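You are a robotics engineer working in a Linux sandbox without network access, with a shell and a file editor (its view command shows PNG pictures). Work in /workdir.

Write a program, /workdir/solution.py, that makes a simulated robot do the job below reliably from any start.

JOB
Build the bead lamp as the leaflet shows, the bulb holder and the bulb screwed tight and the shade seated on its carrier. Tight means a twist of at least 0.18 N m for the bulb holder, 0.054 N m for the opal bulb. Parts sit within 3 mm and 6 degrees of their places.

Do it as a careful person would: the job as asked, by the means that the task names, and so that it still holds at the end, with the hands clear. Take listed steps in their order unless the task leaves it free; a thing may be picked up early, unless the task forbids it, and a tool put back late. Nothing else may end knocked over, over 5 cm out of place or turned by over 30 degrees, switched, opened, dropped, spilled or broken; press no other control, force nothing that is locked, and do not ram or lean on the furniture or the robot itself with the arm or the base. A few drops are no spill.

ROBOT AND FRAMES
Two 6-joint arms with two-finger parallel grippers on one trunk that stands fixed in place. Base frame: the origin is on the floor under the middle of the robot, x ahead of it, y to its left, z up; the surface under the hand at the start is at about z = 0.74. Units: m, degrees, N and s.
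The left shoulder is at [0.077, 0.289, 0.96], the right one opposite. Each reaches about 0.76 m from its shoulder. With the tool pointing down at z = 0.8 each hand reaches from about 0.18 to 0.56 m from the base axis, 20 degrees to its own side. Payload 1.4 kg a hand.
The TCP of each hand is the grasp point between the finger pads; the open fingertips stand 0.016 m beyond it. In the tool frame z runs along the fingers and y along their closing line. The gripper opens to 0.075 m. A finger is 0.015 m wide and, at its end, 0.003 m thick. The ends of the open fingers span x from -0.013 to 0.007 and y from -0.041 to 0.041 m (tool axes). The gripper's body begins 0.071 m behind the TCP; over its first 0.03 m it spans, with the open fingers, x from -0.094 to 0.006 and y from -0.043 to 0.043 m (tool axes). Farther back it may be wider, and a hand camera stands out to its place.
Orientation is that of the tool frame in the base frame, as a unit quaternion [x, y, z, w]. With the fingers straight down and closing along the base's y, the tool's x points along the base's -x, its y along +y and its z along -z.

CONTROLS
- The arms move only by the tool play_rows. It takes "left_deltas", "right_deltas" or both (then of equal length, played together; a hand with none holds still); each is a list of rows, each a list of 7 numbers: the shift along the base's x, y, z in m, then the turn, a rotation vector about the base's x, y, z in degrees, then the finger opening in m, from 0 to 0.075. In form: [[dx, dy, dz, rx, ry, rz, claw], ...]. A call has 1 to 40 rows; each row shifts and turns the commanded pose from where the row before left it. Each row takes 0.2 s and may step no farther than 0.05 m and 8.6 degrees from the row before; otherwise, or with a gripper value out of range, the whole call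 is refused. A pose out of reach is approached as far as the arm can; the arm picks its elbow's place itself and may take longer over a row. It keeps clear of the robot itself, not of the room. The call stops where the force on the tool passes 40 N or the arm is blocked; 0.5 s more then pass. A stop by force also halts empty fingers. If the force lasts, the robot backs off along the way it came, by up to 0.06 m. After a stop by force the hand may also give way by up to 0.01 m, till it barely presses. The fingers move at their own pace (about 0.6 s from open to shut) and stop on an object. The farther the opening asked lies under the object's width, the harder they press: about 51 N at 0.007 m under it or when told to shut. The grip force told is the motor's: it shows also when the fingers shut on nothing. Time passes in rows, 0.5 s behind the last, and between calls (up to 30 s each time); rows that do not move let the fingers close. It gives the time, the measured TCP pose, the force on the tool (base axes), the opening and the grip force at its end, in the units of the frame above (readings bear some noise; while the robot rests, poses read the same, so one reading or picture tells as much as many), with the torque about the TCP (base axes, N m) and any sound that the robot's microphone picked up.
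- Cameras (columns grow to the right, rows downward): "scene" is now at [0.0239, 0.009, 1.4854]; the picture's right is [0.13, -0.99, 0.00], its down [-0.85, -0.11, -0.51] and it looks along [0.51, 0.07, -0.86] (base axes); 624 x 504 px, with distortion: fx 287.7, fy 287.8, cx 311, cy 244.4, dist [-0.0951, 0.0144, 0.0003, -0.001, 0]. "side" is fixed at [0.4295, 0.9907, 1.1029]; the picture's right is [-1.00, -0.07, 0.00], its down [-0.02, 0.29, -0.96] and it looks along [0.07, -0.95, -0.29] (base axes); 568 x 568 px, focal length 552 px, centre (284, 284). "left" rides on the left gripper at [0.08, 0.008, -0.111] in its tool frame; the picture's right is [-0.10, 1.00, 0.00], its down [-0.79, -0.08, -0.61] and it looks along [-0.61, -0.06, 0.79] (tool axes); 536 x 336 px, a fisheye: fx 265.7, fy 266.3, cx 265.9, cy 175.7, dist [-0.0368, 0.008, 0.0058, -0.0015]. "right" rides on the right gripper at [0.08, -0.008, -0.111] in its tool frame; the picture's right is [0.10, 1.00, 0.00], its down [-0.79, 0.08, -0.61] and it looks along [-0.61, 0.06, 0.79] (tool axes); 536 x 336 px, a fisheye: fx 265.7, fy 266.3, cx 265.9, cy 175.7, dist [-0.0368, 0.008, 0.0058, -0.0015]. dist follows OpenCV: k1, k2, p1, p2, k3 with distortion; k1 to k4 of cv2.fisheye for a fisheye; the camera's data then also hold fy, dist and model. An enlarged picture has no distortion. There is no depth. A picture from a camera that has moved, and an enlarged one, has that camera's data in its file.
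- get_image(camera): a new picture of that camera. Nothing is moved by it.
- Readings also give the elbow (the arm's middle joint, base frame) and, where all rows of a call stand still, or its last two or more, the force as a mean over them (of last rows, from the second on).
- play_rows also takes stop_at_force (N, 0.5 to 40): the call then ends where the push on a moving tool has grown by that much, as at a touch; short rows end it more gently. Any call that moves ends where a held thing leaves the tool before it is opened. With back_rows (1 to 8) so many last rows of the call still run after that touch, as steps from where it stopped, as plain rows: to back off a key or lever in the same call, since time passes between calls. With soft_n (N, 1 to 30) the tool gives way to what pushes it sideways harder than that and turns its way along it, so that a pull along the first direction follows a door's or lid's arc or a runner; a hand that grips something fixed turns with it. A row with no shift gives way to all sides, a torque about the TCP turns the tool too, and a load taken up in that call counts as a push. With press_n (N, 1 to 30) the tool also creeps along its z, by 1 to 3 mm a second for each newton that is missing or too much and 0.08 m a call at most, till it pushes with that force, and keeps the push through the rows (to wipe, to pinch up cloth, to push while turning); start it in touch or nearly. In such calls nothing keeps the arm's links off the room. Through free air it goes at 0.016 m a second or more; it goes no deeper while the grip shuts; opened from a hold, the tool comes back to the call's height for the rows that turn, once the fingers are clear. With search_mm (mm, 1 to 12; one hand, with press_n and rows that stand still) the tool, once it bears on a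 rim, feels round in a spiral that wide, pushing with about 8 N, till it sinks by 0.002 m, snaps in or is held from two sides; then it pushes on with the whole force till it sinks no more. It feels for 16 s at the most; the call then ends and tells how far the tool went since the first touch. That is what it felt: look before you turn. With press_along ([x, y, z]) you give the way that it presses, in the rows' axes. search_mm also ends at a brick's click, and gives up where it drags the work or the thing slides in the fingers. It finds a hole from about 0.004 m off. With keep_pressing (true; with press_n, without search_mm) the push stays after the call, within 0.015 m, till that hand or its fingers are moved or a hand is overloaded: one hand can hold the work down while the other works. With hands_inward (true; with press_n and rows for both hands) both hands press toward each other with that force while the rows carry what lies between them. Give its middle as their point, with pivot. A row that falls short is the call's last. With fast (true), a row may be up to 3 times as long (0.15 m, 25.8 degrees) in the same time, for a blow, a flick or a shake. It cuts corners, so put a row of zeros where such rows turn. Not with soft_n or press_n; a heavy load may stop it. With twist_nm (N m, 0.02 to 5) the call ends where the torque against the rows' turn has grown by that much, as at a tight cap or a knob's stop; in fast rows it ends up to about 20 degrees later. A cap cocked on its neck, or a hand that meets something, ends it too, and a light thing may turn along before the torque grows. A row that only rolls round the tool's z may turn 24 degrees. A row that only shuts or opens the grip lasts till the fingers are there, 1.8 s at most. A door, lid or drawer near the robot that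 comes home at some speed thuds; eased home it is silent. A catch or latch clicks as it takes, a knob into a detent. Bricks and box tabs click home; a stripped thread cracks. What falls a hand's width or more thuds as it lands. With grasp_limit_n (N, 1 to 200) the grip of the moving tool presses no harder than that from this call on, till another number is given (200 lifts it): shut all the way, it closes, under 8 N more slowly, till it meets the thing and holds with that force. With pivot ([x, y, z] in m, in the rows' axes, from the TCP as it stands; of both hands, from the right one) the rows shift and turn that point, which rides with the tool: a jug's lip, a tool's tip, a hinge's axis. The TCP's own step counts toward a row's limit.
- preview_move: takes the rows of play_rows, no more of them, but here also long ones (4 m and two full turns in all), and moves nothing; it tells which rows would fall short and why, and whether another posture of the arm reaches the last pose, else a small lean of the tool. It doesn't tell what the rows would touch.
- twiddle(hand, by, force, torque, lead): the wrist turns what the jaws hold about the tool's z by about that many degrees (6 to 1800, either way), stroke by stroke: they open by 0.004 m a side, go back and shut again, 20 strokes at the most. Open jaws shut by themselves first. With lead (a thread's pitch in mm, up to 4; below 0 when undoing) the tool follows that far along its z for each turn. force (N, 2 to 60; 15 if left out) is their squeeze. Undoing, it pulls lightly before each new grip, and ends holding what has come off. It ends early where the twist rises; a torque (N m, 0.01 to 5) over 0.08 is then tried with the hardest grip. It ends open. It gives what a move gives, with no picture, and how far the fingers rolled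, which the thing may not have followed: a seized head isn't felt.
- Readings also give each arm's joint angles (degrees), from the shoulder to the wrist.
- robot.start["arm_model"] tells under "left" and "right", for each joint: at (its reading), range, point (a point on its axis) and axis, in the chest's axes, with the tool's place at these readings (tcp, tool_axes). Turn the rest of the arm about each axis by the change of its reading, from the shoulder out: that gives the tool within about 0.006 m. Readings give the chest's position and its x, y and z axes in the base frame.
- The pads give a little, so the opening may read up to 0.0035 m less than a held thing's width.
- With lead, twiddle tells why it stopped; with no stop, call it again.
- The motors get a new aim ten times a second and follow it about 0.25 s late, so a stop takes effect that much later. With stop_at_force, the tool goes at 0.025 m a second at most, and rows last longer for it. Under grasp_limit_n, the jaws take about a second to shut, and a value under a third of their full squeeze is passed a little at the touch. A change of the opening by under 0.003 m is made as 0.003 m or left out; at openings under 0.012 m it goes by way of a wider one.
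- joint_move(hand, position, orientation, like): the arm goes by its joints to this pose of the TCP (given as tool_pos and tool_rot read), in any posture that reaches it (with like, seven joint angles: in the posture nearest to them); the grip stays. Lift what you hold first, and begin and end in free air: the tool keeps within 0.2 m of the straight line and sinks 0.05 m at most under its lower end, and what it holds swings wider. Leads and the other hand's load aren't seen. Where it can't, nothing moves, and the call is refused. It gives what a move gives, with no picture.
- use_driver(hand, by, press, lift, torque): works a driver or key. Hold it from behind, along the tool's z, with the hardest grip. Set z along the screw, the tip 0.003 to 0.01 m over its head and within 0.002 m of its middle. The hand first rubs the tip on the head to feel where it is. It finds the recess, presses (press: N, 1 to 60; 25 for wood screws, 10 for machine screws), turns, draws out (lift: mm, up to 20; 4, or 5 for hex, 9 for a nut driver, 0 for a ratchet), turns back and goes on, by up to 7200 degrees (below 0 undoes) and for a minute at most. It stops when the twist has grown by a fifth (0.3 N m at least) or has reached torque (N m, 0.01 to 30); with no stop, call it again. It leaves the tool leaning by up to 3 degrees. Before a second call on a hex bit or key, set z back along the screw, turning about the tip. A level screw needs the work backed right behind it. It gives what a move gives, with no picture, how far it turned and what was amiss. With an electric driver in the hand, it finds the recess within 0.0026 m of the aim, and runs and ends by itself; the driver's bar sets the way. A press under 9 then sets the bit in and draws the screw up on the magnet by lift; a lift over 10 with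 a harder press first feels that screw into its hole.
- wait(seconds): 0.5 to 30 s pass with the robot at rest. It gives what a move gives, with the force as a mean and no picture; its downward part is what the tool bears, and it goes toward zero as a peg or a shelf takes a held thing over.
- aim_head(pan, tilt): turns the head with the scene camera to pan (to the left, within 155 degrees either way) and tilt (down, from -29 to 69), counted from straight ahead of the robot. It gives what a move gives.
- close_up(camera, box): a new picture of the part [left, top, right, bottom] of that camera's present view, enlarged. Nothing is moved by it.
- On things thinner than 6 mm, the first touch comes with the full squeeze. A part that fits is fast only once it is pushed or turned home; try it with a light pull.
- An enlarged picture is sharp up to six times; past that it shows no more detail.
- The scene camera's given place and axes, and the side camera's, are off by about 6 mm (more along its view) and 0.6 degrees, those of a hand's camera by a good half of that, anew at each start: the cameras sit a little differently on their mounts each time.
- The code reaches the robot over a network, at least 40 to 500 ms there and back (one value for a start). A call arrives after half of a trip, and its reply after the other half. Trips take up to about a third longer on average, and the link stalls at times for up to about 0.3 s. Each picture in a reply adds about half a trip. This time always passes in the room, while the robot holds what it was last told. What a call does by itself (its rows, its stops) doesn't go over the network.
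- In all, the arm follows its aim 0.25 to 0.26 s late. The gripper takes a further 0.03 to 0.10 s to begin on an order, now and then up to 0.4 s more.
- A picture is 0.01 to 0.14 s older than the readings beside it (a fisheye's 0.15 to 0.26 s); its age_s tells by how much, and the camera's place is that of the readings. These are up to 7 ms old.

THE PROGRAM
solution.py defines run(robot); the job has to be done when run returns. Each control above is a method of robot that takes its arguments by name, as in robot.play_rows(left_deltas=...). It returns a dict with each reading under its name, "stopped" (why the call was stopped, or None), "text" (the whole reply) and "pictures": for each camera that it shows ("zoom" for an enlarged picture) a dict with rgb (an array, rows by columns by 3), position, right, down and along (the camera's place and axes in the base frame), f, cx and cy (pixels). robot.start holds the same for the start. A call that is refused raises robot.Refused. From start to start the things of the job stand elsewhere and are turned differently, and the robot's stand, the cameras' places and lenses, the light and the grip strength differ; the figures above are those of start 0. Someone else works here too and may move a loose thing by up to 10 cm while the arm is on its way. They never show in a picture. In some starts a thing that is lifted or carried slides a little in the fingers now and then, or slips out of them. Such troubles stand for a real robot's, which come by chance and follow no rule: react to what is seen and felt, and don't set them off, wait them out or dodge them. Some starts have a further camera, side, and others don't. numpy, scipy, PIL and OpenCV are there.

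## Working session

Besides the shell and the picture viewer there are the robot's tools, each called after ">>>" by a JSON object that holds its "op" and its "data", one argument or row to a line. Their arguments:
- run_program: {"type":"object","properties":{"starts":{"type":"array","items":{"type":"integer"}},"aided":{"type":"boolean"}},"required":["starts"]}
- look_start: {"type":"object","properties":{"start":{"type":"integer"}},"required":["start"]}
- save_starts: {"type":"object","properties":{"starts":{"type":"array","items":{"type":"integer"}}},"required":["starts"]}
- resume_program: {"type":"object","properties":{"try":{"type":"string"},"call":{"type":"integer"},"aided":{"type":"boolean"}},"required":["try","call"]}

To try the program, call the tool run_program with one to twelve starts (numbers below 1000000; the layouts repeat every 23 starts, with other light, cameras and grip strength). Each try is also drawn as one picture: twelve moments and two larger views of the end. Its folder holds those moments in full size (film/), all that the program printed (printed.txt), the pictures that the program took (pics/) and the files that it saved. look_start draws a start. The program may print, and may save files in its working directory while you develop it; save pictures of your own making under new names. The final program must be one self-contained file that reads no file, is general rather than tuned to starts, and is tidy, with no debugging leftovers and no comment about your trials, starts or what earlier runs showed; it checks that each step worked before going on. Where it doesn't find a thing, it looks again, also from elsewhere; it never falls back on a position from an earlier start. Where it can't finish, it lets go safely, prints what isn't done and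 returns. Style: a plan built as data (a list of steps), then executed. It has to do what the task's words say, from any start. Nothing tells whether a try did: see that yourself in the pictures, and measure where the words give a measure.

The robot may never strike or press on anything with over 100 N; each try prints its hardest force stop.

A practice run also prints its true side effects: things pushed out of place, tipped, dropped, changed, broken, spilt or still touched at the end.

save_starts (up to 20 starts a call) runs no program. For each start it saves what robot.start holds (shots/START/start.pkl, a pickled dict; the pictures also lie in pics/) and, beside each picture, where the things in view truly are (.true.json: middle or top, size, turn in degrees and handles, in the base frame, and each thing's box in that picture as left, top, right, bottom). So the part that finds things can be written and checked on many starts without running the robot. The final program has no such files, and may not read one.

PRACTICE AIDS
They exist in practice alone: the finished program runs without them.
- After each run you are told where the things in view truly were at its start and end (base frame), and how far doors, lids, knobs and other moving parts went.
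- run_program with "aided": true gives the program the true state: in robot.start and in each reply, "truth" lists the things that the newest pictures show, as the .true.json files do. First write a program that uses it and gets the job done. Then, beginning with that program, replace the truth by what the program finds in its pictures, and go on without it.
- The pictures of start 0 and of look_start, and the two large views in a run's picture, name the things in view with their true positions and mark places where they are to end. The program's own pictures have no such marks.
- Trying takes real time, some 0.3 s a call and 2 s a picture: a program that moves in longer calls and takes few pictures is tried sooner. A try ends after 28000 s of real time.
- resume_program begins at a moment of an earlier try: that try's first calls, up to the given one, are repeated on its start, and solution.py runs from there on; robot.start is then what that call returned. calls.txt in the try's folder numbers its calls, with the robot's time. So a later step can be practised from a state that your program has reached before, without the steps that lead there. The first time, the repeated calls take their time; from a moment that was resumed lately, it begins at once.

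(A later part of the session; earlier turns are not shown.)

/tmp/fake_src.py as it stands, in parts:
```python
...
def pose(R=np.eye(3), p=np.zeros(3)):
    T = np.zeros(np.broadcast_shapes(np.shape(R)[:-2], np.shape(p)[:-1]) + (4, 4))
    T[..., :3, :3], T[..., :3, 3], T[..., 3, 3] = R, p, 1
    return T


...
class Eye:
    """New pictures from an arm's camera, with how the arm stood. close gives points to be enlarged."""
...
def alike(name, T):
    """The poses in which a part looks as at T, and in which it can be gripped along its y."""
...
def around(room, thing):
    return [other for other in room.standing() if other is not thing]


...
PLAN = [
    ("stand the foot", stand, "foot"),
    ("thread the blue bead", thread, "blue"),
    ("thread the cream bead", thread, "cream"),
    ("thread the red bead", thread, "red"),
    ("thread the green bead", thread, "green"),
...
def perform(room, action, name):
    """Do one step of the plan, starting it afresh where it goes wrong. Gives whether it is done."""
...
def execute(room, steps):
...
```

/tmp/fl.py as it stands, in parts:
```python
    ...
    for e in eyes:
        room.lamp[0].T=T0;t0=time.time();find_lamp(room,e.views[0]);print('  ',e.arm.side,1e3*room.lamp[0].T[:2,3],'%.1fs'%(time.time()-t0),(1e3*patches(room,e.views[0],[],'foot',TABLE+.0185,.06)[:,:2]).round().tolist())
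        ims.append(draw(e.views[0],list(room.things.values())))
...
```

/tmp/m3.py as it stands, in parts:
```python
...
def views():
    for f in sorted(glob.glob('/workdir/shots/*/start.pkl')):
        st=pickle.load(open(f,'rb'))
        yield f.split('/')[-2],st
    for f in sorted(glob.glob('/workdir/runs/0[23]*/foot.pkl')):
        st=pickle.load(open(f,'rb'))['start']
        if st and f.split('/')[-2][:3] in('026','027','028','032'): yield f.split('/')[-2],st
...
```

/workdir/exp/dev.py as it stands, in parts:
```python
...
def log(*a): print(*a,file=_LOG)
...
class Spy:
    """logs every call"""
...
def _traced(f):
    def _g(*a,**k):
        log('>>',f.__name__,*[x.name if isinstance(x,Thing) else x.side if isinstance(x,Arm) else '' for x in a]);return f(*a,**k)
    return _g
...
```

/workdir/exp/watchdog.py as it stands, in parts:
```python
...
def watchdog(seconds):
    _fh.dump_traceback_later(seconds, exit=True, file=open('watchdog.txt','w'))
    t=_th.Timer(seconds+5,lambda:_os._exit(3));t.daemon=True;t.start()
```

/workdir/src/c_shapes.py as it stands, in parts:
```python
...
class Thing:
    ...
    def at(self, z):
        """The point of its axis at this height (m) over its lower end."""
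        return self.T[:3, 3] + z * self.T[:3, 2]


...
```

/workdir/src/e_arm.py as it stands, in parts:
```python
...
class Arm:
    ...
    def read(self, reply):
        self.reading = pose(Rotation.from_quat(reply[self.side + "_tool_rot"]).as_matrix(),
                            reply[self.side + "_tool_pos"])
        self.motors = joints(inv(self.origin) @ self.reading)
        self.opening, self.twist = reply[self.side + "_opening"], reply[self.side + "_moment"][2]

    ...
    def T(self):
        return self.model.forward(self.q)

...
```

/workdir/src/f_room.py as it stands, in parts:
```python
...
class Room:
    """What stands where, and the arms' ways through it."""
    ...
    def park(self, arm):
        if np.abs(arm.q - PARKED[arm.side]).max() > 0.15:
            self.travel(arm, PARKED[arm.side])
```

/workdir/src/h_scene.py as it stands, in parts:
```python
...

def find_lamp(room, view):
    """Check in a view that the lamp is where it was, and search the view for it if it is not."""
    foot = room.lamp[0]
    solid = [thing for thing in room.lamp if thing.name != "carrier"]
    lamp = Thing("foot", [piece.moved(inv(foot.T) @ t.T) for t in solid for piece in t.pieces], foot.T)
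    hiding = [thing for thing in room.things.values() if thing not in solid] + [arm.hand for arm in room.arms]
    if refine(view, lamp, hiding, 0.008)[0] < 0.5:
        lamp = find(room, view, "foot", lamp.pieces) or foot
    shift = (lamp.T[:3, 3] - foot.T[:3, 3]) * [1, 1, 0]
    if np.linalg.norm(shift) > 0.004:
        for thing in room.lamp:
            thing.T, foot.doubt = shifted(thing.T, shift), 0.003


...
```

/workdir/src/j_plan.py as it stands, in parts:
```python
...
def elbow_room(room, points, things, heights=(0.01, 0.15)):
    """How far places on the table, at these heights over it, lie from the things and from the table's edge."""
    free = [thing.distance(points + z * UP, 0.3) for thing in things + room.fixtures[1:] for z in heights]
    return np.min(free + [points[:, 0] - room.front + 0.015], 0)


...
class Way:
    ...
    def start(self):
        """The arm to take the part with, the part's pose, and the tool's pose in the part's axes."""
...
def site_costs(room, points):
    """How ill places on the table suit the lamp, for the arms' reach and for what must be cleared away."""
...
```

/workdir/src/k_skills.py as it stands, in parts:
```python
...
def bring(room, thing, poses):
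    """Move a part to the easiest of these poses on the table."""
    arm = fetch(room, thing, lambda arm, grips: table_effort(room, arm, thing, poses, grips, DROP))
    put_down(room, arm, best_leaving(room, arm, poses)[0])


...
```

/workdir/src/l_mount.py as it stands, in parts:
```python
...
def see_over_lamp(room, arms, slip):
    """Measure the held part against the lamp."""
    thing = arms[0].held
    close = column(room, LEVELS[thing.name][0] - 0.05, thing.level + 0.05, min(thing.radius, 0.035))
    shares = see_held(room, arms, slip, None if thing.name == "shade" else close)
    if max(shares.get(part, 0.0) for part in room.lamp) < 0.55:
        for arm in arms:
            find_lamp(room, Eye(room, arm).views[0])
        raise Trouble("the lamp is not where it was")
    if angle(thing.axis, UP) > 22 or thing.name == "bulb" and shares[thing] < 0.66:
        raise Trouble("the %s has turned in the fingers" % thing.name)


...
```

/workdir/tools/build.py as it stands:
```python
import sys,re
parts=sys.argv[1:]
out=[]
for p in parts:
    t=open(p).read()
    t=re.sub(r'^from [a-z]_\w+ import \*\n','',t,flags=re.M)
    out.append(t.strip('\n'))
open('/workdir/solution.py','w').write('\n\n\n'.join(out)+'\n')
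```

View /workdir/view/a.png

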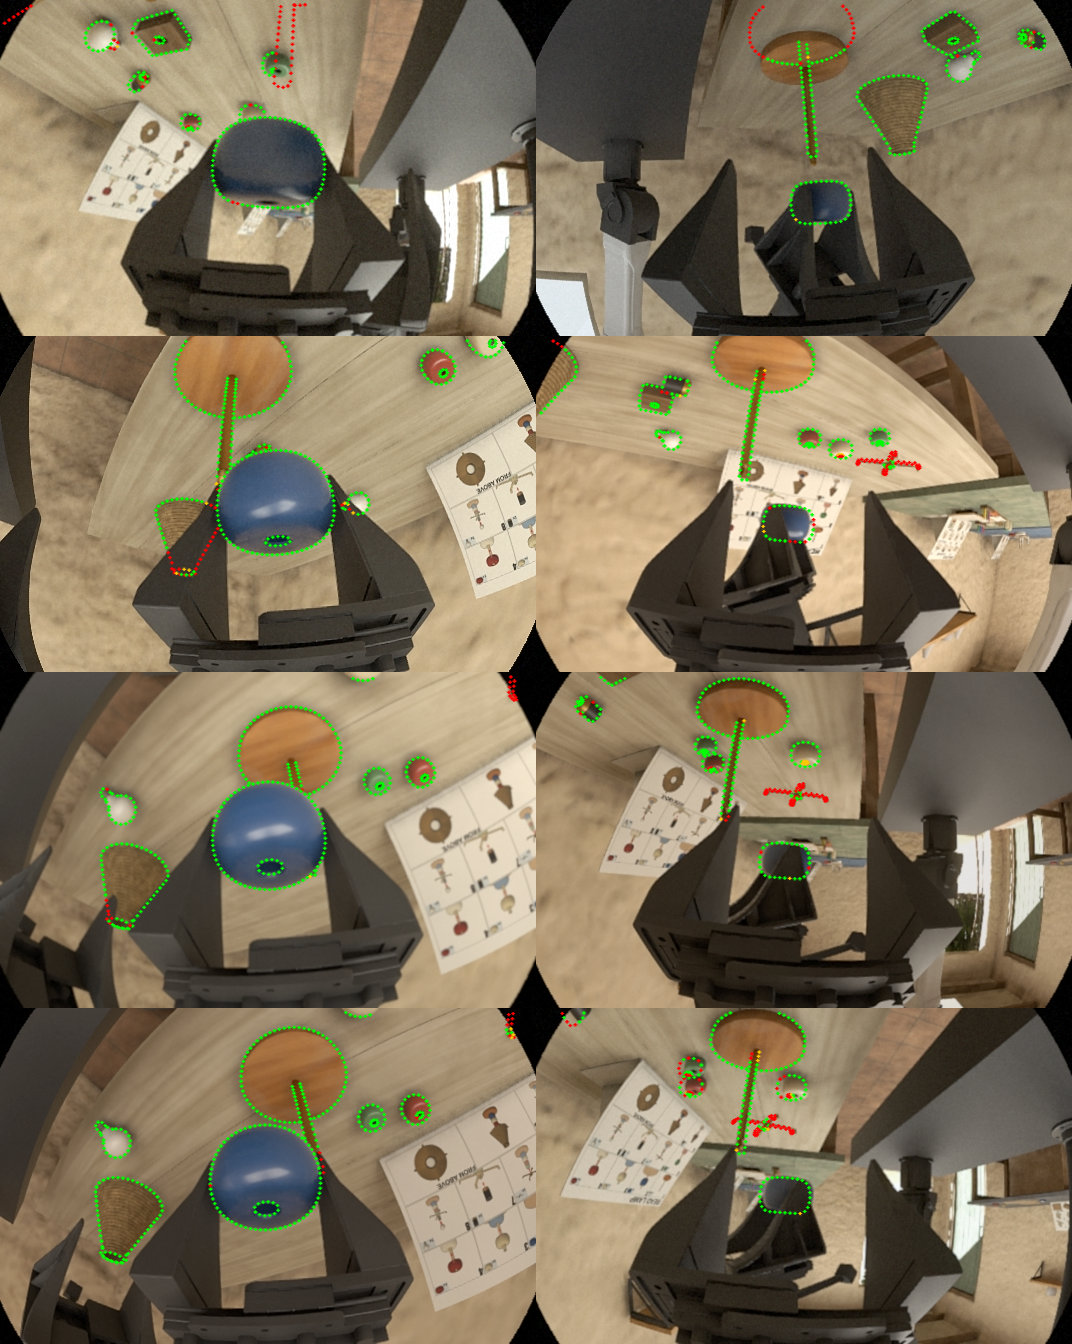

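```bash
cd /workdir; python3 - <<'EOF'
def sub(p,a,b):
    s=open(p).read();assert s.count(a)==1,(p,a);open(p,'w').write(s.replace(a,b))
sub('src/h_scene.py','''def find_lamp(room, view):
    """Check in a view that the lamp is where it was, and search the view for it if it is not."""''','''def find_lamp(room, view, enough=0.5):
    """Check that a view shows enough of the lamp's outline where it was, and else search the view for it."""''')
sub('src/h_scene.py','hiding, 0.008)[0] < 0.5:','hiding, 0.008)[0] < enough:')
sub('src/l_mount.py','find_lamp(room, Eye(room, arm).views[0])','find_lamp(room, Eye(room, arm).views[0], 0.85)')
EOF
sed -i 's/find_lamp(room,e.views\[0\])/find_lamp(room,e.views[0],0.85)/' /tmp/fl.py; python3 /tmp/fl.py | cut -c1-60
cat > exp/shove.py <<'EOF'

stand=_traced(stand)
def run(robot):
    watchdog(1300)
    room=Room(Spy(robot));perform(room,stand,'foot');foot=room.things['foot'];T=foot.T
    rng=np.random.default_rng(int(abs(robot.start['left_tool_pos'][0])*1e6))
    for _ in range(200):
        a=rng.uniform(-2.2,2.2);p=foot.at(0)+rng.uniform(0.06,0.1)*np.array([np.cos(a),np.sin(a),0])
        if elbow_room(room,p[None],around(room,foot))[0]>0.074: break
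    else: return print('no place')
    room.lamp=[];bring(room,foot,alike('foot',pose(p=p)));log('SHOVED',T[:2,3]*1e3,foot.T[:2,3]*1e3)
    print('shoved',(T[:2,3]*1e3).round(),(foot.T[:2,3]*1e3).round(),'cost %.1f'%site_costs(room,foot.at(0)[None])[0])
    for a in room.arms: room.park(a)
    foot.T=T;room.lamp=[foot]
    execute(room,PLAN[1:2]);print('site',room.site.round(3),'cost %.1f'%site_costs(room,room.things['foot'].at(0)[None])[0])
EOF
sh tools/mk.sh exp/shove.py
```

```text
032_start75 stale [ 281.2 -117.3] true [ 327. -203.]
   right [ 281.2 -117.3] 0.3s [[466.0, -44.0], [196.0, 618.0
   left [ 326.7 -198.7] 0.4s [[322.0, -188.0], [462.0, -28.0
032_start76 stale [374.3  53.9] true [384.  -6.]
   left [376.   -3.6] 0.3s [[384.0, -2.0], [472.0, -344.0], 
   right [376.9  -4.1] 0.3s [[364.0, -10.0], [634.0, -412.0]
041_start136 stale [285.6 152.7] true [370. 140.]
   left [366.1 140.7] 0.3s [[350.0, 148.0], [372.0, -226.0],
   right [365.4 143.4] 0.4s [[352.0, 132.0], [474.0, -8.0], 
045_start205 stale [288.1 153.3] true [360. 159.]
   left [354.9 161.5] 0.4s [[350.0, 152.0], [476.0, -518.0],
   right [348.7 157.1] 0.4s [[354.0, 144.0]]
2555 solution.py
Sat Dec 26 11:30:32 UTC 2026
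```

>>> {"op": "run_program", "data": {
  "starts": [215,200,202,203,204,207,209,211,214,217,220,222],
  "aided": true
}}

```text
start 215: the program ran to its end; ended at 238 s after 154 calls; force stops 0; side effects: none; picture: runs/046_start215/film.png
truly, at the start (base frame, m): weighted lamp foot middle [0.513, 0.0, 0.825], turned 76.0 degrees; blue lamp bead middle [0.51, 0.248, 0.759], turned -88.0 degrees; cream lamp bead middle [0.532, 0.386, 0.756], turned -20.0 degrees; red lamp bead middle [0.387, 0.146, 0.754], turned -119.0 degrees; green lamp bead middle [0.419, -0.141, 0.752], turned 89.0 degrees; brass shade carrier middle [0.464, 0.541, 0.748], turned -11.0 degrees; coiled rope shade middle [0.432, -0.307, 0.806], turned -120.0 degrees; bulb holder middle [0.678, -0.358, 0.753], turned 22.0 degrees; opal bulb middle [0.688, -0.126, 0.757], turned 70.0 degrees; drilled bulb block middle [0.57, -0.13, 0.751], turned -90.0 degrees
truly, at the end (base frame, m): weighted lamp foot middle [0.384, -0.043, 0.825], turned 51.0 degrees; blue lamp bead middle [0.385, -0.044, 0.781], turned -131.0 degrees; cream lamp bead middle [0.532, 0.386, 0.756], turned -20.0 degrees; red lamp bead middle [0.387, 0.146, 0.754], turned -119.0 degrees; green lamp bead middle [0.419, -0.141, 0.752], turned 89.0 degrees; brass shade carrier middle [0.464, 0.541, 0.748], turned -11.0 degrees; coiled rope shade middle [0.432, -0.307, 0.806], turned -120.0 degrees; bulb holder middle [0.678, -0.358, 0.753], turned 22.0 degrees; opal bulb middle [0.688, -0.126, 0.757], turned 70.0 degrees
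shoved [387. -38.] [392.  24.] cost 4.4
TROUBLE t=118 the lamp is not where it was @ thread>hover>see_over_lamp
The lamp is built.
site [ 0.39 -0.04  0.74] cost 4.9

start 200: the program ran to its end; ended at 284 s after 185 calls; force stops 0; side effects: none; picture: runs/046_start200/film.png
truly, at the start (base frame, m): weighted lamp foot middle [0.537, 0.055, 0.825], turned -123.0 degrees; blue lamp bead middle [0.362, 0.14, 0.759], turned -105.0 degrees; cream lamp bead middle [0.429, -0.205, 0.756], turned 61.0 degrees; red lamp bead middle [0.445, 0.213, 0.754], turned 84.0 degrees; green lamp bead middle [0.342, 0.056, 0.752], turned -24.0 degrees; brass shade carrier middle [0.503, 0.366, 0.748], turned -91.0 degrees; coiled rope shade middle [0.482, -0.377, 0.806], turned -144.0 degrees; bulb holder middle [0.317, -0.038, 0.753], turned -124.0 degrees; opal bulb middle [0.531, -0.112, 0.764], turned 141.0 degrees; drilled bulb block middle [0.561, -0.148, 0.751], turned -125.0 degrees
truly, at the end (base frame, m): weighted lamp foot middle [0.343, -0.082, 0.825], turned -164.0 degrees; blue lamp bead middle [0.343, -0.082, 0.781], turned -135.0 degrees; cream lamp bead middle [0.429, -0.205, 0.756], turned 61.0 degrees; red lamp bead middle [0.445, 0.213, 0.754], turned 84.0 degrees; green lamp bead middle [0.342, 0.056, 0.752], turned -24.0 degrees; brass shade carrier middle [0.503, 0.366, 0.748], turned -91.0 degrees; coiled rope shade middle [0.482, -0.377, 0.806], turned -144.0 degrees; bulb holder middle [0.511, -0.239, 0.754], turned 90.0 degrees; opal bulb middle [0.531, -0.112, 0.764], turned 141.0 degrees
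shoved [339. -84.] [412. -26.] cost 11.3
TROUBLE t=141 the lamp is not where it was @ thread>hover>see_over_lamp
TROUBLE t=185 the foot slipped out of the fingers @ thread>keep_standing>stand>bring>fetch>take>move>follow>fo
The lamp is built.
site [ 0.34 -0.08  0.74] cost 1.5

start 202: the program ran to its end; ended at 278 s after 179 calls; force stops 0; side effects: none; picture: runs/046_start202/film.png
truly, at the start (base frame, m): weighted lamp foot middle [0.467, 0.113, 0.825], turned -85.0 degrees; blue lamp bead middle [0.308, 0.101, 0.759], turned -130.0 degrees; cream lamp bead middle [0.584, 0.15, 0.756], turned -174.0 degrees; red lamp bead middle [0.349, 0.206, 0.754], turned 18.0 degrees; green lamp bead middle [0.431, -0.07, 0.752], turned 72.0 degrees; brass shade carrier middle [0.411, 0.467, 0.748], turned 32.0 degrees; coiled rope shade middle [0.555, -0.233, 0.806], turned 79.0 degrees; bulb holder middle [0.328, -0.08, 0.753], turned 67.0 degrees; opal bulb middle [0.626, -0.018, 0.757], turned 50.0 degrees; drilled bulb block middle [0.52, -0.08, 0.751], turned -90.0 degrees; leaflet middle [0.672, 0.444, 0.873], turned -90.0 degrees
truly, at the end (base frame, m): weighted lamp foot middle [0.334, 0.095, 0.825], turned -108.0 degrees; blue lamp bead middle [0.333, 0.095, 0.781], turned -114.0 degrees; cream lamp bead middle [0.584, 0.15, 0.756], turned -174.0 degrees; red lamp bead middle [0.349, 0.206, 0.754], turned 18.0 degrees; green lamp bead middle [0.431, -0.07, 0.752], turned 72.0 degrees; brass shade carrier middle [0.411, 0.467, 0.748], turned 32.0 degrees; coiled rope shade middle [0.555, -0.233, 0.806], turned 79.0 degrees; bulb holder middle [0.328, -0.08, 0.753], turned 67.0 degrees; opal bulb middle [0.626, -0.018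, 0.757], turned 50.0 degrees
shoved [337.  92.] [416. 120.] cost 3.7
TROUBLE t=131 the lamp is not where it was @ thread>hover>see_over_lamp
The lamp is built.
site [0.34 0.09 0.74] cost 1.8

start 203: the program ran to its end; ended at 236 s after 157 calls; force stops 0; side effects: none; picture: runs/046_start203/film.png
truly, at the start (base frame, m): weighted lamp foot middle [0.487, 0.048, 0.825], turned 28.0 degrees; blue lamp bead middle [0.269, 0.14, 0.759], turned 157.0 degrees; cream lamp bead middle [0.309, 0.317, 0.756], turned 81.0 degrees; red lamp bead middle [0.37, 0.181, 0.754], turned -72.0 degrees; green lamp bead middle [0.528, 0.198, 0.752], turned 53.0 degrees; brass shade carrier middle [0.376, 0.504, 0.748], turned 53.0 degrees; coiled rope shade middle [0.265, -0.199, 0.806], turned -6.0 degrees; bulb holder middle [0.308, -0.053, 0.753], turned 32.0 degrees; opal bulb middle [0.554, -0.14, 0.757], turned 152.0 degrees; drilled bulb block middle [0.47, -0.13, 0.751], turned -90.0 degrees
truly, at the end (base frame, m): weighted lamp foot middle [0.349, 0.066, 0.825], turned 11.0 degrees; blue lamp bead middle [0.35, 0.067, 0.781], turned 138.0 degrees; cream lamp bead middle [0.309, 0.317, 0.756], turned 81.0 degrees; red lamp bead middle [0.37, 0.181, 0.754], turned -72.0 degrees; green lamp bead middle [0.528, 0.198, 0.752], turned 53.0 degrees; brass shade carrier middle [0.376, 0.504, 0.748], turned 53.0 degrees; coiled rope shade middle [0.265, -0.199, 0.806], turned -6.0 degrees; bulb holder middle [0.379, -0.337, 0.754], turned 90.0 degrees; opal bulb middle [0.554, -0.14, 0.757], turned 152.0 degrees
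shoved [287.  15.] [347.  66.] cost 1.6
TROUBLE t=146 the lamp is not where it was @ thread>hover>see_over_lamp
The lamp is built.
site [0.35 0.07 0.74] cost 1.7

start 204: the program ran to its end; ended at 332 s after 176 calls; force stops 0; side effects: none; picture: runs/046_start204/film.png
truly, at the start (base frame, m): weighted lamp foot middle [0.424, 0.224, 0.825], turned 112.0 degrees; blue lamp bead middle [0.275, 0.094, 0.759], turned 114.0 degrees; cream lamp bead middle [0.524, 0.069, 0.756], turned -146.0 degrees; red lamp bead middle [0.576, 0.153, 0.754], turned -39.0 degrees; green lamp bead middle [0.581, 0.249, 0.752], turned -51.0 degrees; brass shade carrier middle [0.495, 0.59, 0.748], turned -46.0 degrees; coiled rope shade middle [0.44, -0.261, 0.806], turned -55.0 degrees; bulb holder middle [0.355, 0.039, 0.753], turned -52.0 degrees; opal bulb middle [0.386, -0.053, 0.757], turned 64.0 degrees; drilled bulb block middle [0.47, -0.03, 0.751], turned -90.0 degrees
truly, at the end (base frame, m): weighted lamp foot middle [0.298, -0.119, 0.825], turned 51.0 degrees; blue lamp bead middle [0.298, -0.119, 0.781], turned 87.0 degrees; cream lamp bead middle [0.524, 0.069, 0.756], turned -146.0 degrees; red lamp bead middle [0.576, 0.153, 0.754], turned -39.0 degrees; green lamp bead middle [0.581, 0.249, 0.752], turned -51.0 degrees; brass shade carrier middle [0.495, 0.59, 0.748], turned -46.0 degrees; coiled rope shade middle [0.44, -0.261, 0.806], turned -55.0 degrees; bulb holder middle [0.355, 0.039, 0.753], turned -52.0 degrees; opal bulb middle [0.523, -0.443, 0.757], turned -11.0 degrees
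TROUBLE t=73 the foot is not where it was @ stand>bring>fetch>take
shoved [ 290. -118.] [ 273. -185.] cost 8.6
TROUBLE t=196 the lamp is not where it was @ thread>hover>see_over_lamp
The lamp is built.
site [ 0.29 -0.12  0.74] cost 1.7

start 207: the program ran to its end; ended at 327 s after 233 calls; force stops 0; side effects: none; picture: runs/046_start207/film.png
truly, at the start (base frame, m): weighted lamp foot middle [0.561, 0.004, 0.825], turned 55.0 degrees; blue lamp bead middle [0.383, 0.142, 0.759], turned 161.0 degrees; cream lamp bead middle [0.41, 0.046, 0.756], turned -107.0 degrees; red lamp bead middle [0.645, 0.151, 0.754], turned 28.0 degrees; green lamp bead middle [0.429, 0.227, 0.752], turned 80.0 degrees; brass shade carrier middle [0.385, 0.379, 0.748], turned -7.0 degrees; coiled rope shade middle [0.332, -0.139, 0.806], turned 79.0 degrees; bulb holder middle [0.293, 0.142, 0.753], turned 37.0 degrees; opal bulb middle [0.609, -0.236, 0.757], turned -102.0 degrees; drilled bulb block middle [0.52, -0.18, 0.751], turned -90.0 degrees
truly, at the end (base frame, m): weighted lamp foot middle [0.338, -0.093, 0.825], turned -1.0 degrees; blue lamp bead middle [0.338, -0.093, 0.781], turned 145.0 degrees; cream lamp bead middle [0.41, 0.046, 0.756], turned -107.0 degrees; red lamp bead middle [0.645, 0.151, 0.754], turned 28.0 degrees; green lamp bead middle [0.429, 0.227, 0.752], turned 80.0 degrees; brass shade carrier middle [0.385, 0.379, 0.748], turned -7.0 degrees; coiled rope shade middle [0.423, -0.384, 0.806], turned 31.0 degrees; bulb holder middle [0.293, 0.142, 0.753], turned 37.0 degrees; opal bulb middle [0.609, -0.236, 0.757], turned -102.0 degrees
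TROUBLE t=38 the fingers missed the shade @ stand>bring>fetch>take
TROUBLE t=82 the foot is not where it was @ stand>bring>fetch>take
shoved [336. -83.] [418. -65.] cost 6.7
TROUBLE t=186 the lamp is not where it was @ thread>hover>see_over_lamp
The lamp is built.
site [ 0.33 -0.09  0.74] cost 1.5

start 209: the program ran to its end; ended at 295 s after 165 calls; force stops 0; side effects: none; picture: runs/046_start209/film.png
truly, at the start (base frame, m): weighted lamp foot middle [0.574, 0.014, 0.825], turned -63.0 degrees; blue lamp bead middle [0.408, 0.135, 0.759], turned 105.0 degrees; cream lamp bead middle [0.505, 0.212, 0.756], turned -119.0 degrees; red lamp bead middle [0.618, 0.197, 0.754], turned -54.0 degrees; green lamp bead middle [0.396, 0.047, 0.752], turned 124.0 degrees; brass shade carrier middle [0.422, 0.38, 0.748], turned 11.0 degrees; coiled rope shade middle [0.441, -0.315, 0.806], turned -163.0 degrees; bulb holder middle [0.349, -0.049, 0.753], turned -152.0 degrees; opal bulb middle [0.747, -0.127, 0.757], turned 142.0 degrees; drilled bulb block middle [0.57, -0.13, 0.751], turned -90.0 degrees
truly, at the end (base frame, m): weighted lamp foot middle [0.38, -0.101, 0.825], turned -68.0 degrees; blue lamp bead middle [0.38, -0.101, 0.781], turned 88.0 degrees; cream lamp bead middle [0.505, 0.212, 0.756], turned -119.0 degrees; red lamp bead middle [0.618, 0.197, 0.754], turned -54.0 degrees; green lamp bead middle [0.396, 0.047, 0.752], turned 124.0 degrees; brass shade carrier middle [0.422, 0.38, 0.748], turned 11.0 degrees; coiled rope shade middle [0.441, -0.315, 0.806], turned -163.0 degrees; bulb holder middle [0.353, -0.434, 0.754], turned -121.0 degrees; opal bulb middle [0.747, -0.127, 0.757], turned 142.0 degrees
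shoved [ 370. -101.] [ 437. -133.] cost 4.7
TROUBLE t=167 the lamp is not where it was @ thread>hover>see_over_lamp
The lamp is built.
site [ 0.37 -0.1   0.74] cost 2.3

start 211: the program ran to its end; ended at 262 s after 167 calls; force stops 0; side effects: none; picture: runs/046_start211/film.png
truly, at the start (base frame, m): weighted lamp foot middle [0.613, 0.02, 0.825], turned 29.0 degrees; blue lamp bead middle [0.378, 0.028, 0.759], turned -100.0 degrees; cream lamp bead middle [0.486, 0.201, 0.756], turned 135.0 degrees; red lamp bead middle [0.57, 0.253, 0.754], turned 109.0 degrees; green lamp bead middle [0.405, 0.158, 0.752], turned 71.0 degrees; brass shade carrier middle [0.465, 0.396, 0.748], turned 175.0 degrees; coiled rope shade middle [0.439, -0.233, 0.806], turned -86.0 degrees; bulb holder middle [0.456, -0.005, 0.753], turned -80.0 degrees; opal bulb middle [0.666, -0.169, 0.757], turned -168.0 degrees; drilled bulb block middle [0.57, -0.18, 0.751], turned -90.0 degrees
truly, at the end (base frame, m): weighted lamp foot middle [0.384, -0.119, 0.825], turned 18.0 degrees; blue lamp bead middle [0.385, -0.119, 0.781], turned -117.0 degrees; cream lamp bead middle [0.486, 0.201, 0.756], turned 135.0 degrees; red lamp bead middle [0.57, 0.253, 0.754], turned 109.0 degrees; green lamp bead middle [0.405, 0.158, 0.752], turned 71.0 degrees; brass shade carrier middle [0.465, 0.396, 0.748], turned 175.0 degrees; coiled rope shade middle [0.406, -0.407, 0.806], turned -115.0 degrees; bulb holder middle [0.456, -0.005, 0.753], turned -80.0 degrees; opal bulb middle [0.666, -0.169, 0.757], turned -168.0 degrees
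shoved [ 378. -110.] [ 446. -155.] cost 6.2
TROUBLE t=146 the lamp is not where it was @ thread>hover>see_over_lamp
The lamp is built.
site [ 0.38 -0.11  0.74] cost 3.6

start 214: the program ran to its end; ended at 245 s after 141 calls; force stops 0; side effects: none; picture: runs/046_start214/film.png
truly, at the start (base frame, m): weighted lamp foot middle [0.593, 0.052, 0.825], turned -58.0 degrees; blue lamp bead middle [0.396, 0.17, 0.759], turned -17.0 degrees; cream lamp bead middle [0.543, 0.268, 0.756], turned -159.0 degrees; red lamp bead middle [0.549, 0.186, 0.754], turned -99.0 degrees; green lamp bead middle [0.44, 0.282, 0.752], turned -96.0 degrees; brass shade carrier middle [0.541, 0.444, 0.748], turned 130.0 degrees; coiled rope shade middle [0.514, -0.369, 0.806], turned -75.0 degrees; bulb holder middle [0.502, -0.101, 0.753], turned 62.0 degrees; opal bulb middle [0.75, -0.09, 0.757], turned -18.0 degrees
truly, at the end (base frame, m): weighted lamp foot middle [0.382, 0.043, 0.825], turned -78.0 degrees; blue lamp bead middle [0.382, 0.043, 0.781], turned 60.0 degrees; cream lamp bead middle [0.543, 0.268, 0.756], turned -159.0 degrees; red lamp bead middle [0.549, 0.186, 0.754], turned -99.0 degrees; green lamp bead middle [0.44, 0.282, 0.752], turned -96.0 degrees; brass shade carrier middle [0.541, 0.444, 0.748], turned 130.0 degrees; coiled rope shade middle [0.514, -0.369, 0.806], turned -75.0 degrees; bulb holder middle [0.502, -0.101, 0.753], turned 62.0 degrees; opal bulb middle [0.75, -0.09, 0.757], turned -18.0 degrees
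shoved [382.  53.] [436.  -8.] cost 21.4
TROUBLE t=120 the lamp is not where it was @ thread>hover>see_over_lamp
The lamp is built.
site [0.38 0.04 0.74] cost 3.5

start 217: the program ran to its end; ended at 253 s after 142 calls; force stops 0; side effects: none; picture: runs/046_start217/film.png
truly, at the start (base frame, m): weighted lamp foot middle [0.425, 0.159, 0.825], turned -172.0 degrees; blue lamp bead middle [0.292, 0.274, 0.759], turned 53.0 degrees; cream lamp bead middle [0.606, 0.317, 0.756], turned 151.0 degrees; red lamp bead middle [0.276, 0.169, 0.754], turned -96.0 degrees; green lamp bead middle [0.614, 0.215, 0.752], turned -151.0 degrees; brass shade carrier middle [0.375, 0.443, 0.748], turned 164.0 degrees; coiled rope shade middle [0.469, -0.215, 0.806], turned -50.0 degrees; bulb holder middle [0.539, 0.128, 0.753], turned 124.0 degrees; opal bulb middle [0.458, -0.091, 0.757], turned 82.0 degrees; drilled bulb block middle [0.563, -0.035, 0.751], turned -116.0 degrees
truly, at the end (base frame, m): weighted lamp foot middle [0.298, 0.012, 0.825], turned 178.0 degrees; blue lamp bead middle [0.298, 0.012, 0.781], turned 53.0 degrees; cream lamp bead middle [0.606, 0.317, 0.756], turned 151.0 degrees; red lamp bead middle [0.276, 0.169, 0.754], turned -96.0 degrees; green lamp bead middle [0.614, 0.215, 0.752], turned -151.0 degrees; brass shade carrier middle [0.375, 0.443, 0.748], turned 164.0 degrees; coiled rope shade middle [0.469, -0.215, 0.806], turned -50.0 degrees; bulb holder middle [0.539, 0.128, 0.753], turned 124.0 degrees; opal bulb middle [0.458, -0.091, 0.757], turned 82.0 degrees
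shoved [291.  24.] [359.  -6.] cost 3.5
TROUBLE t=127 the lamp is not where it was @ thread>hover>see_over_lamp
The lamp is built.
site [0.29 0.02 0.74] cost 1.5

start 220: the program ran to its end; ended at 239 s after 130 calls; force stops 0; side effects: none; picture: runs/046_start220/film.png
truly, at the start (base frame, m): weighted lamp foot middle [0.518, 0.062, 0.825], turned -5.0 degrees; blue lamp bead middle [0.642, 0.109, 0.759], turned 100.0 degrees; cream lamp bead middle [0.389, 0.167, 0.756], turned 113.0 degrees; red lamp bead middle [0.418, 0.26, 0.754], turned 13.0 degrees; green lamp bead middle [0.715, 0.001, 0.752], turned 125.0 degrees; brass shade carrier middle [0.503, 0.472, 0.748], turned 62.0 degrees; coiled rope shade middle [0.567, -0.372, 0.806], turned -42.0 degrees; bulb holder middle [0.374, 0.059, 0.753], turned 155.0 degrees; opal bulb middle [0.383, -0.093, 0.757], turned 119.0 degrees; drilled bulb block middle [0.57, -0.18, 0.751], turned -90.0 degrees
truly, at the end (base frame, m): weighted lamp foot middle [0.41, -0.169, 0.825], turned -36.0 degrees; blue lamp bead middle [0.41, -0.169, 0.781], turned 71.0 degrees; cream lamp bead middle [0.389, 0.167, 0.756], turned 113.0 degrees; red lamp bead middle [0.418, 0.26, 0.754], turned 13.0 degrees; green lamp bead middle [0.715, 0.001, 0.752], turned 125.0 degrees; brass shade carrier middle [0.503, 0.472, 0.748], turned 62.0 degrees; coiled rope shade middle [0.567, -0.372, 0.806], turned -42.0 degrees; bulb holder middle [0.374, 0.059, 0.753], turned 155.0 degrees; opal bulb middle [0.399, -0.378, 0.757], turned 55.0 degrees
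shoved [ 383. -107.] [ 405. -172.] cost 2.6
TROUBLE t=152 the blue is not where it was @ thread>hover>fetch>take
The lamp is built.
site [ 0.41 -0.17  0.74] cost 4.1

start 222: the program ran to its end; ended at 210 s after 135 calls; force stops 0; side effects: none; picture: runs/046_start222/film.png
truly, at the start (base frame, m): weighted lamp foot middle [0.305, -0.124, 0.825], turned 96.0 degrees; blue lamp bead middle [0.398, 0.149, 0.759], turned 19.0 degrees; cream lamp bead middle [0.425, 0.256, 0.756], turned 30.0 degrees; red lamp bead middle [0.538, 0.093, 0.754], turned -107.0 degrees; green lamp bead middle [0.275, 0.22, 0.752], turned 133.0 degrees; brass shade carrier middle [0.375, 0.438, 0.748], turned -108.0 degrees; coiled rope shade middle [0.493, -0.354, 0.806], turned 19.0 degrees; bulb holder middle [0.341, 0.012, 0.753], turned 70.0 degrees; opal bulb middle [0.507, -0.018, 0.757], turned 157.0 degrees; drilled bulb block middle [0.47, -0.13, 0.751], turned -90.0 degrees
truly, at the end (base frame, m): weighted lamp foot middle [0.315, -0.212, 0.825], turned 80.0 degrees; blue lamp bead middle [0.315, -0.212, 0.781], turned -29.0 degrees; cream lamp bead middle [0.425, 0.256, 0.756], turned 30.0 degrees; red lamp bead middle [0.538, 0.093, 0.754], turned -107.0 degrees; green lamp bead middle [0.275, 0.22, 0.752], turned 133.0 degrees; brass shade carrier middle [0.375, 0.438, 0.748], turned -108.0 degrees; coiled rope shade middle [0.493, -0.354, 0.806], turned 19.0 degrees; bulb holder middle [0.341, 0.012, 0.753], turned 70.0 degrees; opal bulb middle [0.507, -0.018, 0.757], turned 157.0 degrees
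shoved [ 298. -121.] [ 309. -208.] cost 2.1
TROUBLE t=87 the lamp is not where it was @ thread>hover>see_over_lamp
The lamp is built.
site [ 0.31 -0.21  0.74] cost 3.6
```

```bash
cd /workdir; python3 tools/build.py src/[a-z]_*.py; awk 'length>120' solution.py | wc -l; timeout 200 python3 tools/fake.py 0 19 2>&1 | tail -3; timeout 100 python3 tools/resv.py shade 042 | cut -c1-90; cp solution.py /tmp/keep/solution_047.py; cp -r src /tmp/keep/src_047; md5sum solution.py; diff /tmp/keep/solution_043.py solution.py
```

```text
0
0 shaR20 fooL39 [ 0.32 -0.1 ] bluR27>27_54 creR24>24_20 redL38>38_1 greL24>23_0 carL20>20_1 holL15>74 [R240/2] bulR33 bulL22>47 [R234/0] shaR41>42 | 872s 269c 139p cpu16
19 holR3 fooL27 [0.3  0.02] bluR23>24_58 creL8>9_24 redL14>15_1 greL23>24_0 carL14>15_0 holR30>60 [R234/0] bulR15>84 [L234/2] shaL45>45 | 841s 259c 134p cpu10
102 6 true tilt 112 lev 49 | - tilt 111 err [0.5 2.3 0.6] share 0.92/105 1s grasp inf
102 12 true tilt 0 lev 66 | - tilt 0 err [ 1.   0.8 -0. ] share 0.90/119 1s grasp 0.3
112 10 true tilt 112 lev 49 | - tilt 111 err [-2.1 -0.3  0.5] share 0.93/106 1s grasp 0.7
112 11 true tilt 112 lev 49 | - tilt 111 err [-0.9  2.   0.5] share 0.99/105 1s grasp inf
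114 10 true tilt 111 lev 49 | - tilt 111 err [-3.9 -0.3  0.5] share 0.88/105 3s grasp 0.4
114 12 true tilt 112 lev 49 | - tilt 111 err [-2.7 -0.5  0.5] share 0.92/105 1s grasp 1.1
115 10 true tilt 112 lev 49 | - tilt 111 err [ 0.2 -1.5  0.5] share 0.97/96 1s grasp 0.2
115 11 true tilt 112 lev 49 | - tilt 111 err [-9.9 -4.9  0.6] share 0.88/106 3s grasp 0.4
121 10 true tilt 112 lev 49 | - tilt 111 err [-5.3  0.5  0.6] share 0.96/107 1s grasp 0.7
121 11 true tilt 112 lev 49 | - tilt 112 err [-0.6  2.9  0.5] share 0.93/88 1s grasp inf
c35a3bba77aaca7a8c5bd7750f5ec5e7  solution.py
1397c1397
<     others = list(room.things.values())
---
>     others = [other for other in room.things.values() if name != "foot" or other not in room.lamp]
1442,1452c1442
<         foot = room.lamp[0]
<         solid = [thing for thing in room.lamp if thing.name != "carrier"]
<         lamp = Thing("foot", [piece.moved(inv(foot.T) @ t.T) for t in solid for piece in t.pieces], foot.T)
<         if refine(view, lamp, [t for t in everything if t not in solid and t.name in room.things], 0.008)[0] < 0.5:
<             members = {thing.name: room.things.pop(thing.name) for thing in room.lamp}
<             lamp = find(room, view, "foot", lamp.pieces) or foot
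<             room.things.update(members)
<         shift = (lamp.T[:3, 3] - foot.T[:3, 3]) * [1, 1, 0]
<         if np.linalg.norm(shift) > 0.004:
<             for thing in room.lamp:
<                 thing.T, foot.doubt = shifted(thing.T, shift), 0.003
---
>         find_lamp(room, view)
1455a1446,1459
> def find_lamp(room, view, enough=0.5):
>     """Check that a view shows enough of the lamp's outline where it was, and else search the view for it."""
>     foot = room.lamp[0]
>     solid = [thing for thing in room.lamp if thing.name != "carrier"]
>     lamp = Thing("foot", [piece.moved(inv(foot.T) @ t.T) for t in solid for piece in t.pieces], foot.T)
>     hiding = [thing for thing in room.things.values() if thing not in solid] + [arm.hand for arm in room.arms]
>     if refine(view, lamp, hiding, 0.008)[0] < enough:
>         lamp = find(room, view, "foot", lamp.pieces) or foot
>     shift = (lamp.T[:3, 3] - foot.T[:3, 3]) * [1, 1, 0]
>     if np.linalg.norm(shift) > 0.004:
>         for thing in room.lamp:
>             thing.T, foot.doubt = shifted(thing.T, shift), 0.003
> 
> 
1653c1657
<     if room.site is not None and thing.name != "foot":
---
>     if room.site is not None and not room.lamp and thing.name != "foot":
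1994c1998,2006
<     room.lamp, room.site = [foot], None
---
>     room.lamp, room.site = [foot], foot.at(0)
> 
> 
> def keep_standing(room):
>     """Stand the foot anew if it has been moved off its site while it is still bare."""
>     foot = room.things["foot"]
>     if not room.lamp or room.lamp == [foot] and np.linalg.norm(foot.at(0) - room.site) > 0.015:
>         room.lamp = []
>         stand(room, foot)
2018a2031,2032
>         for arm in arms:
>             find_lamp(room, Eye(room, arm).views[0], 0.85)
2121a2136
>     keep_standing(room)
```

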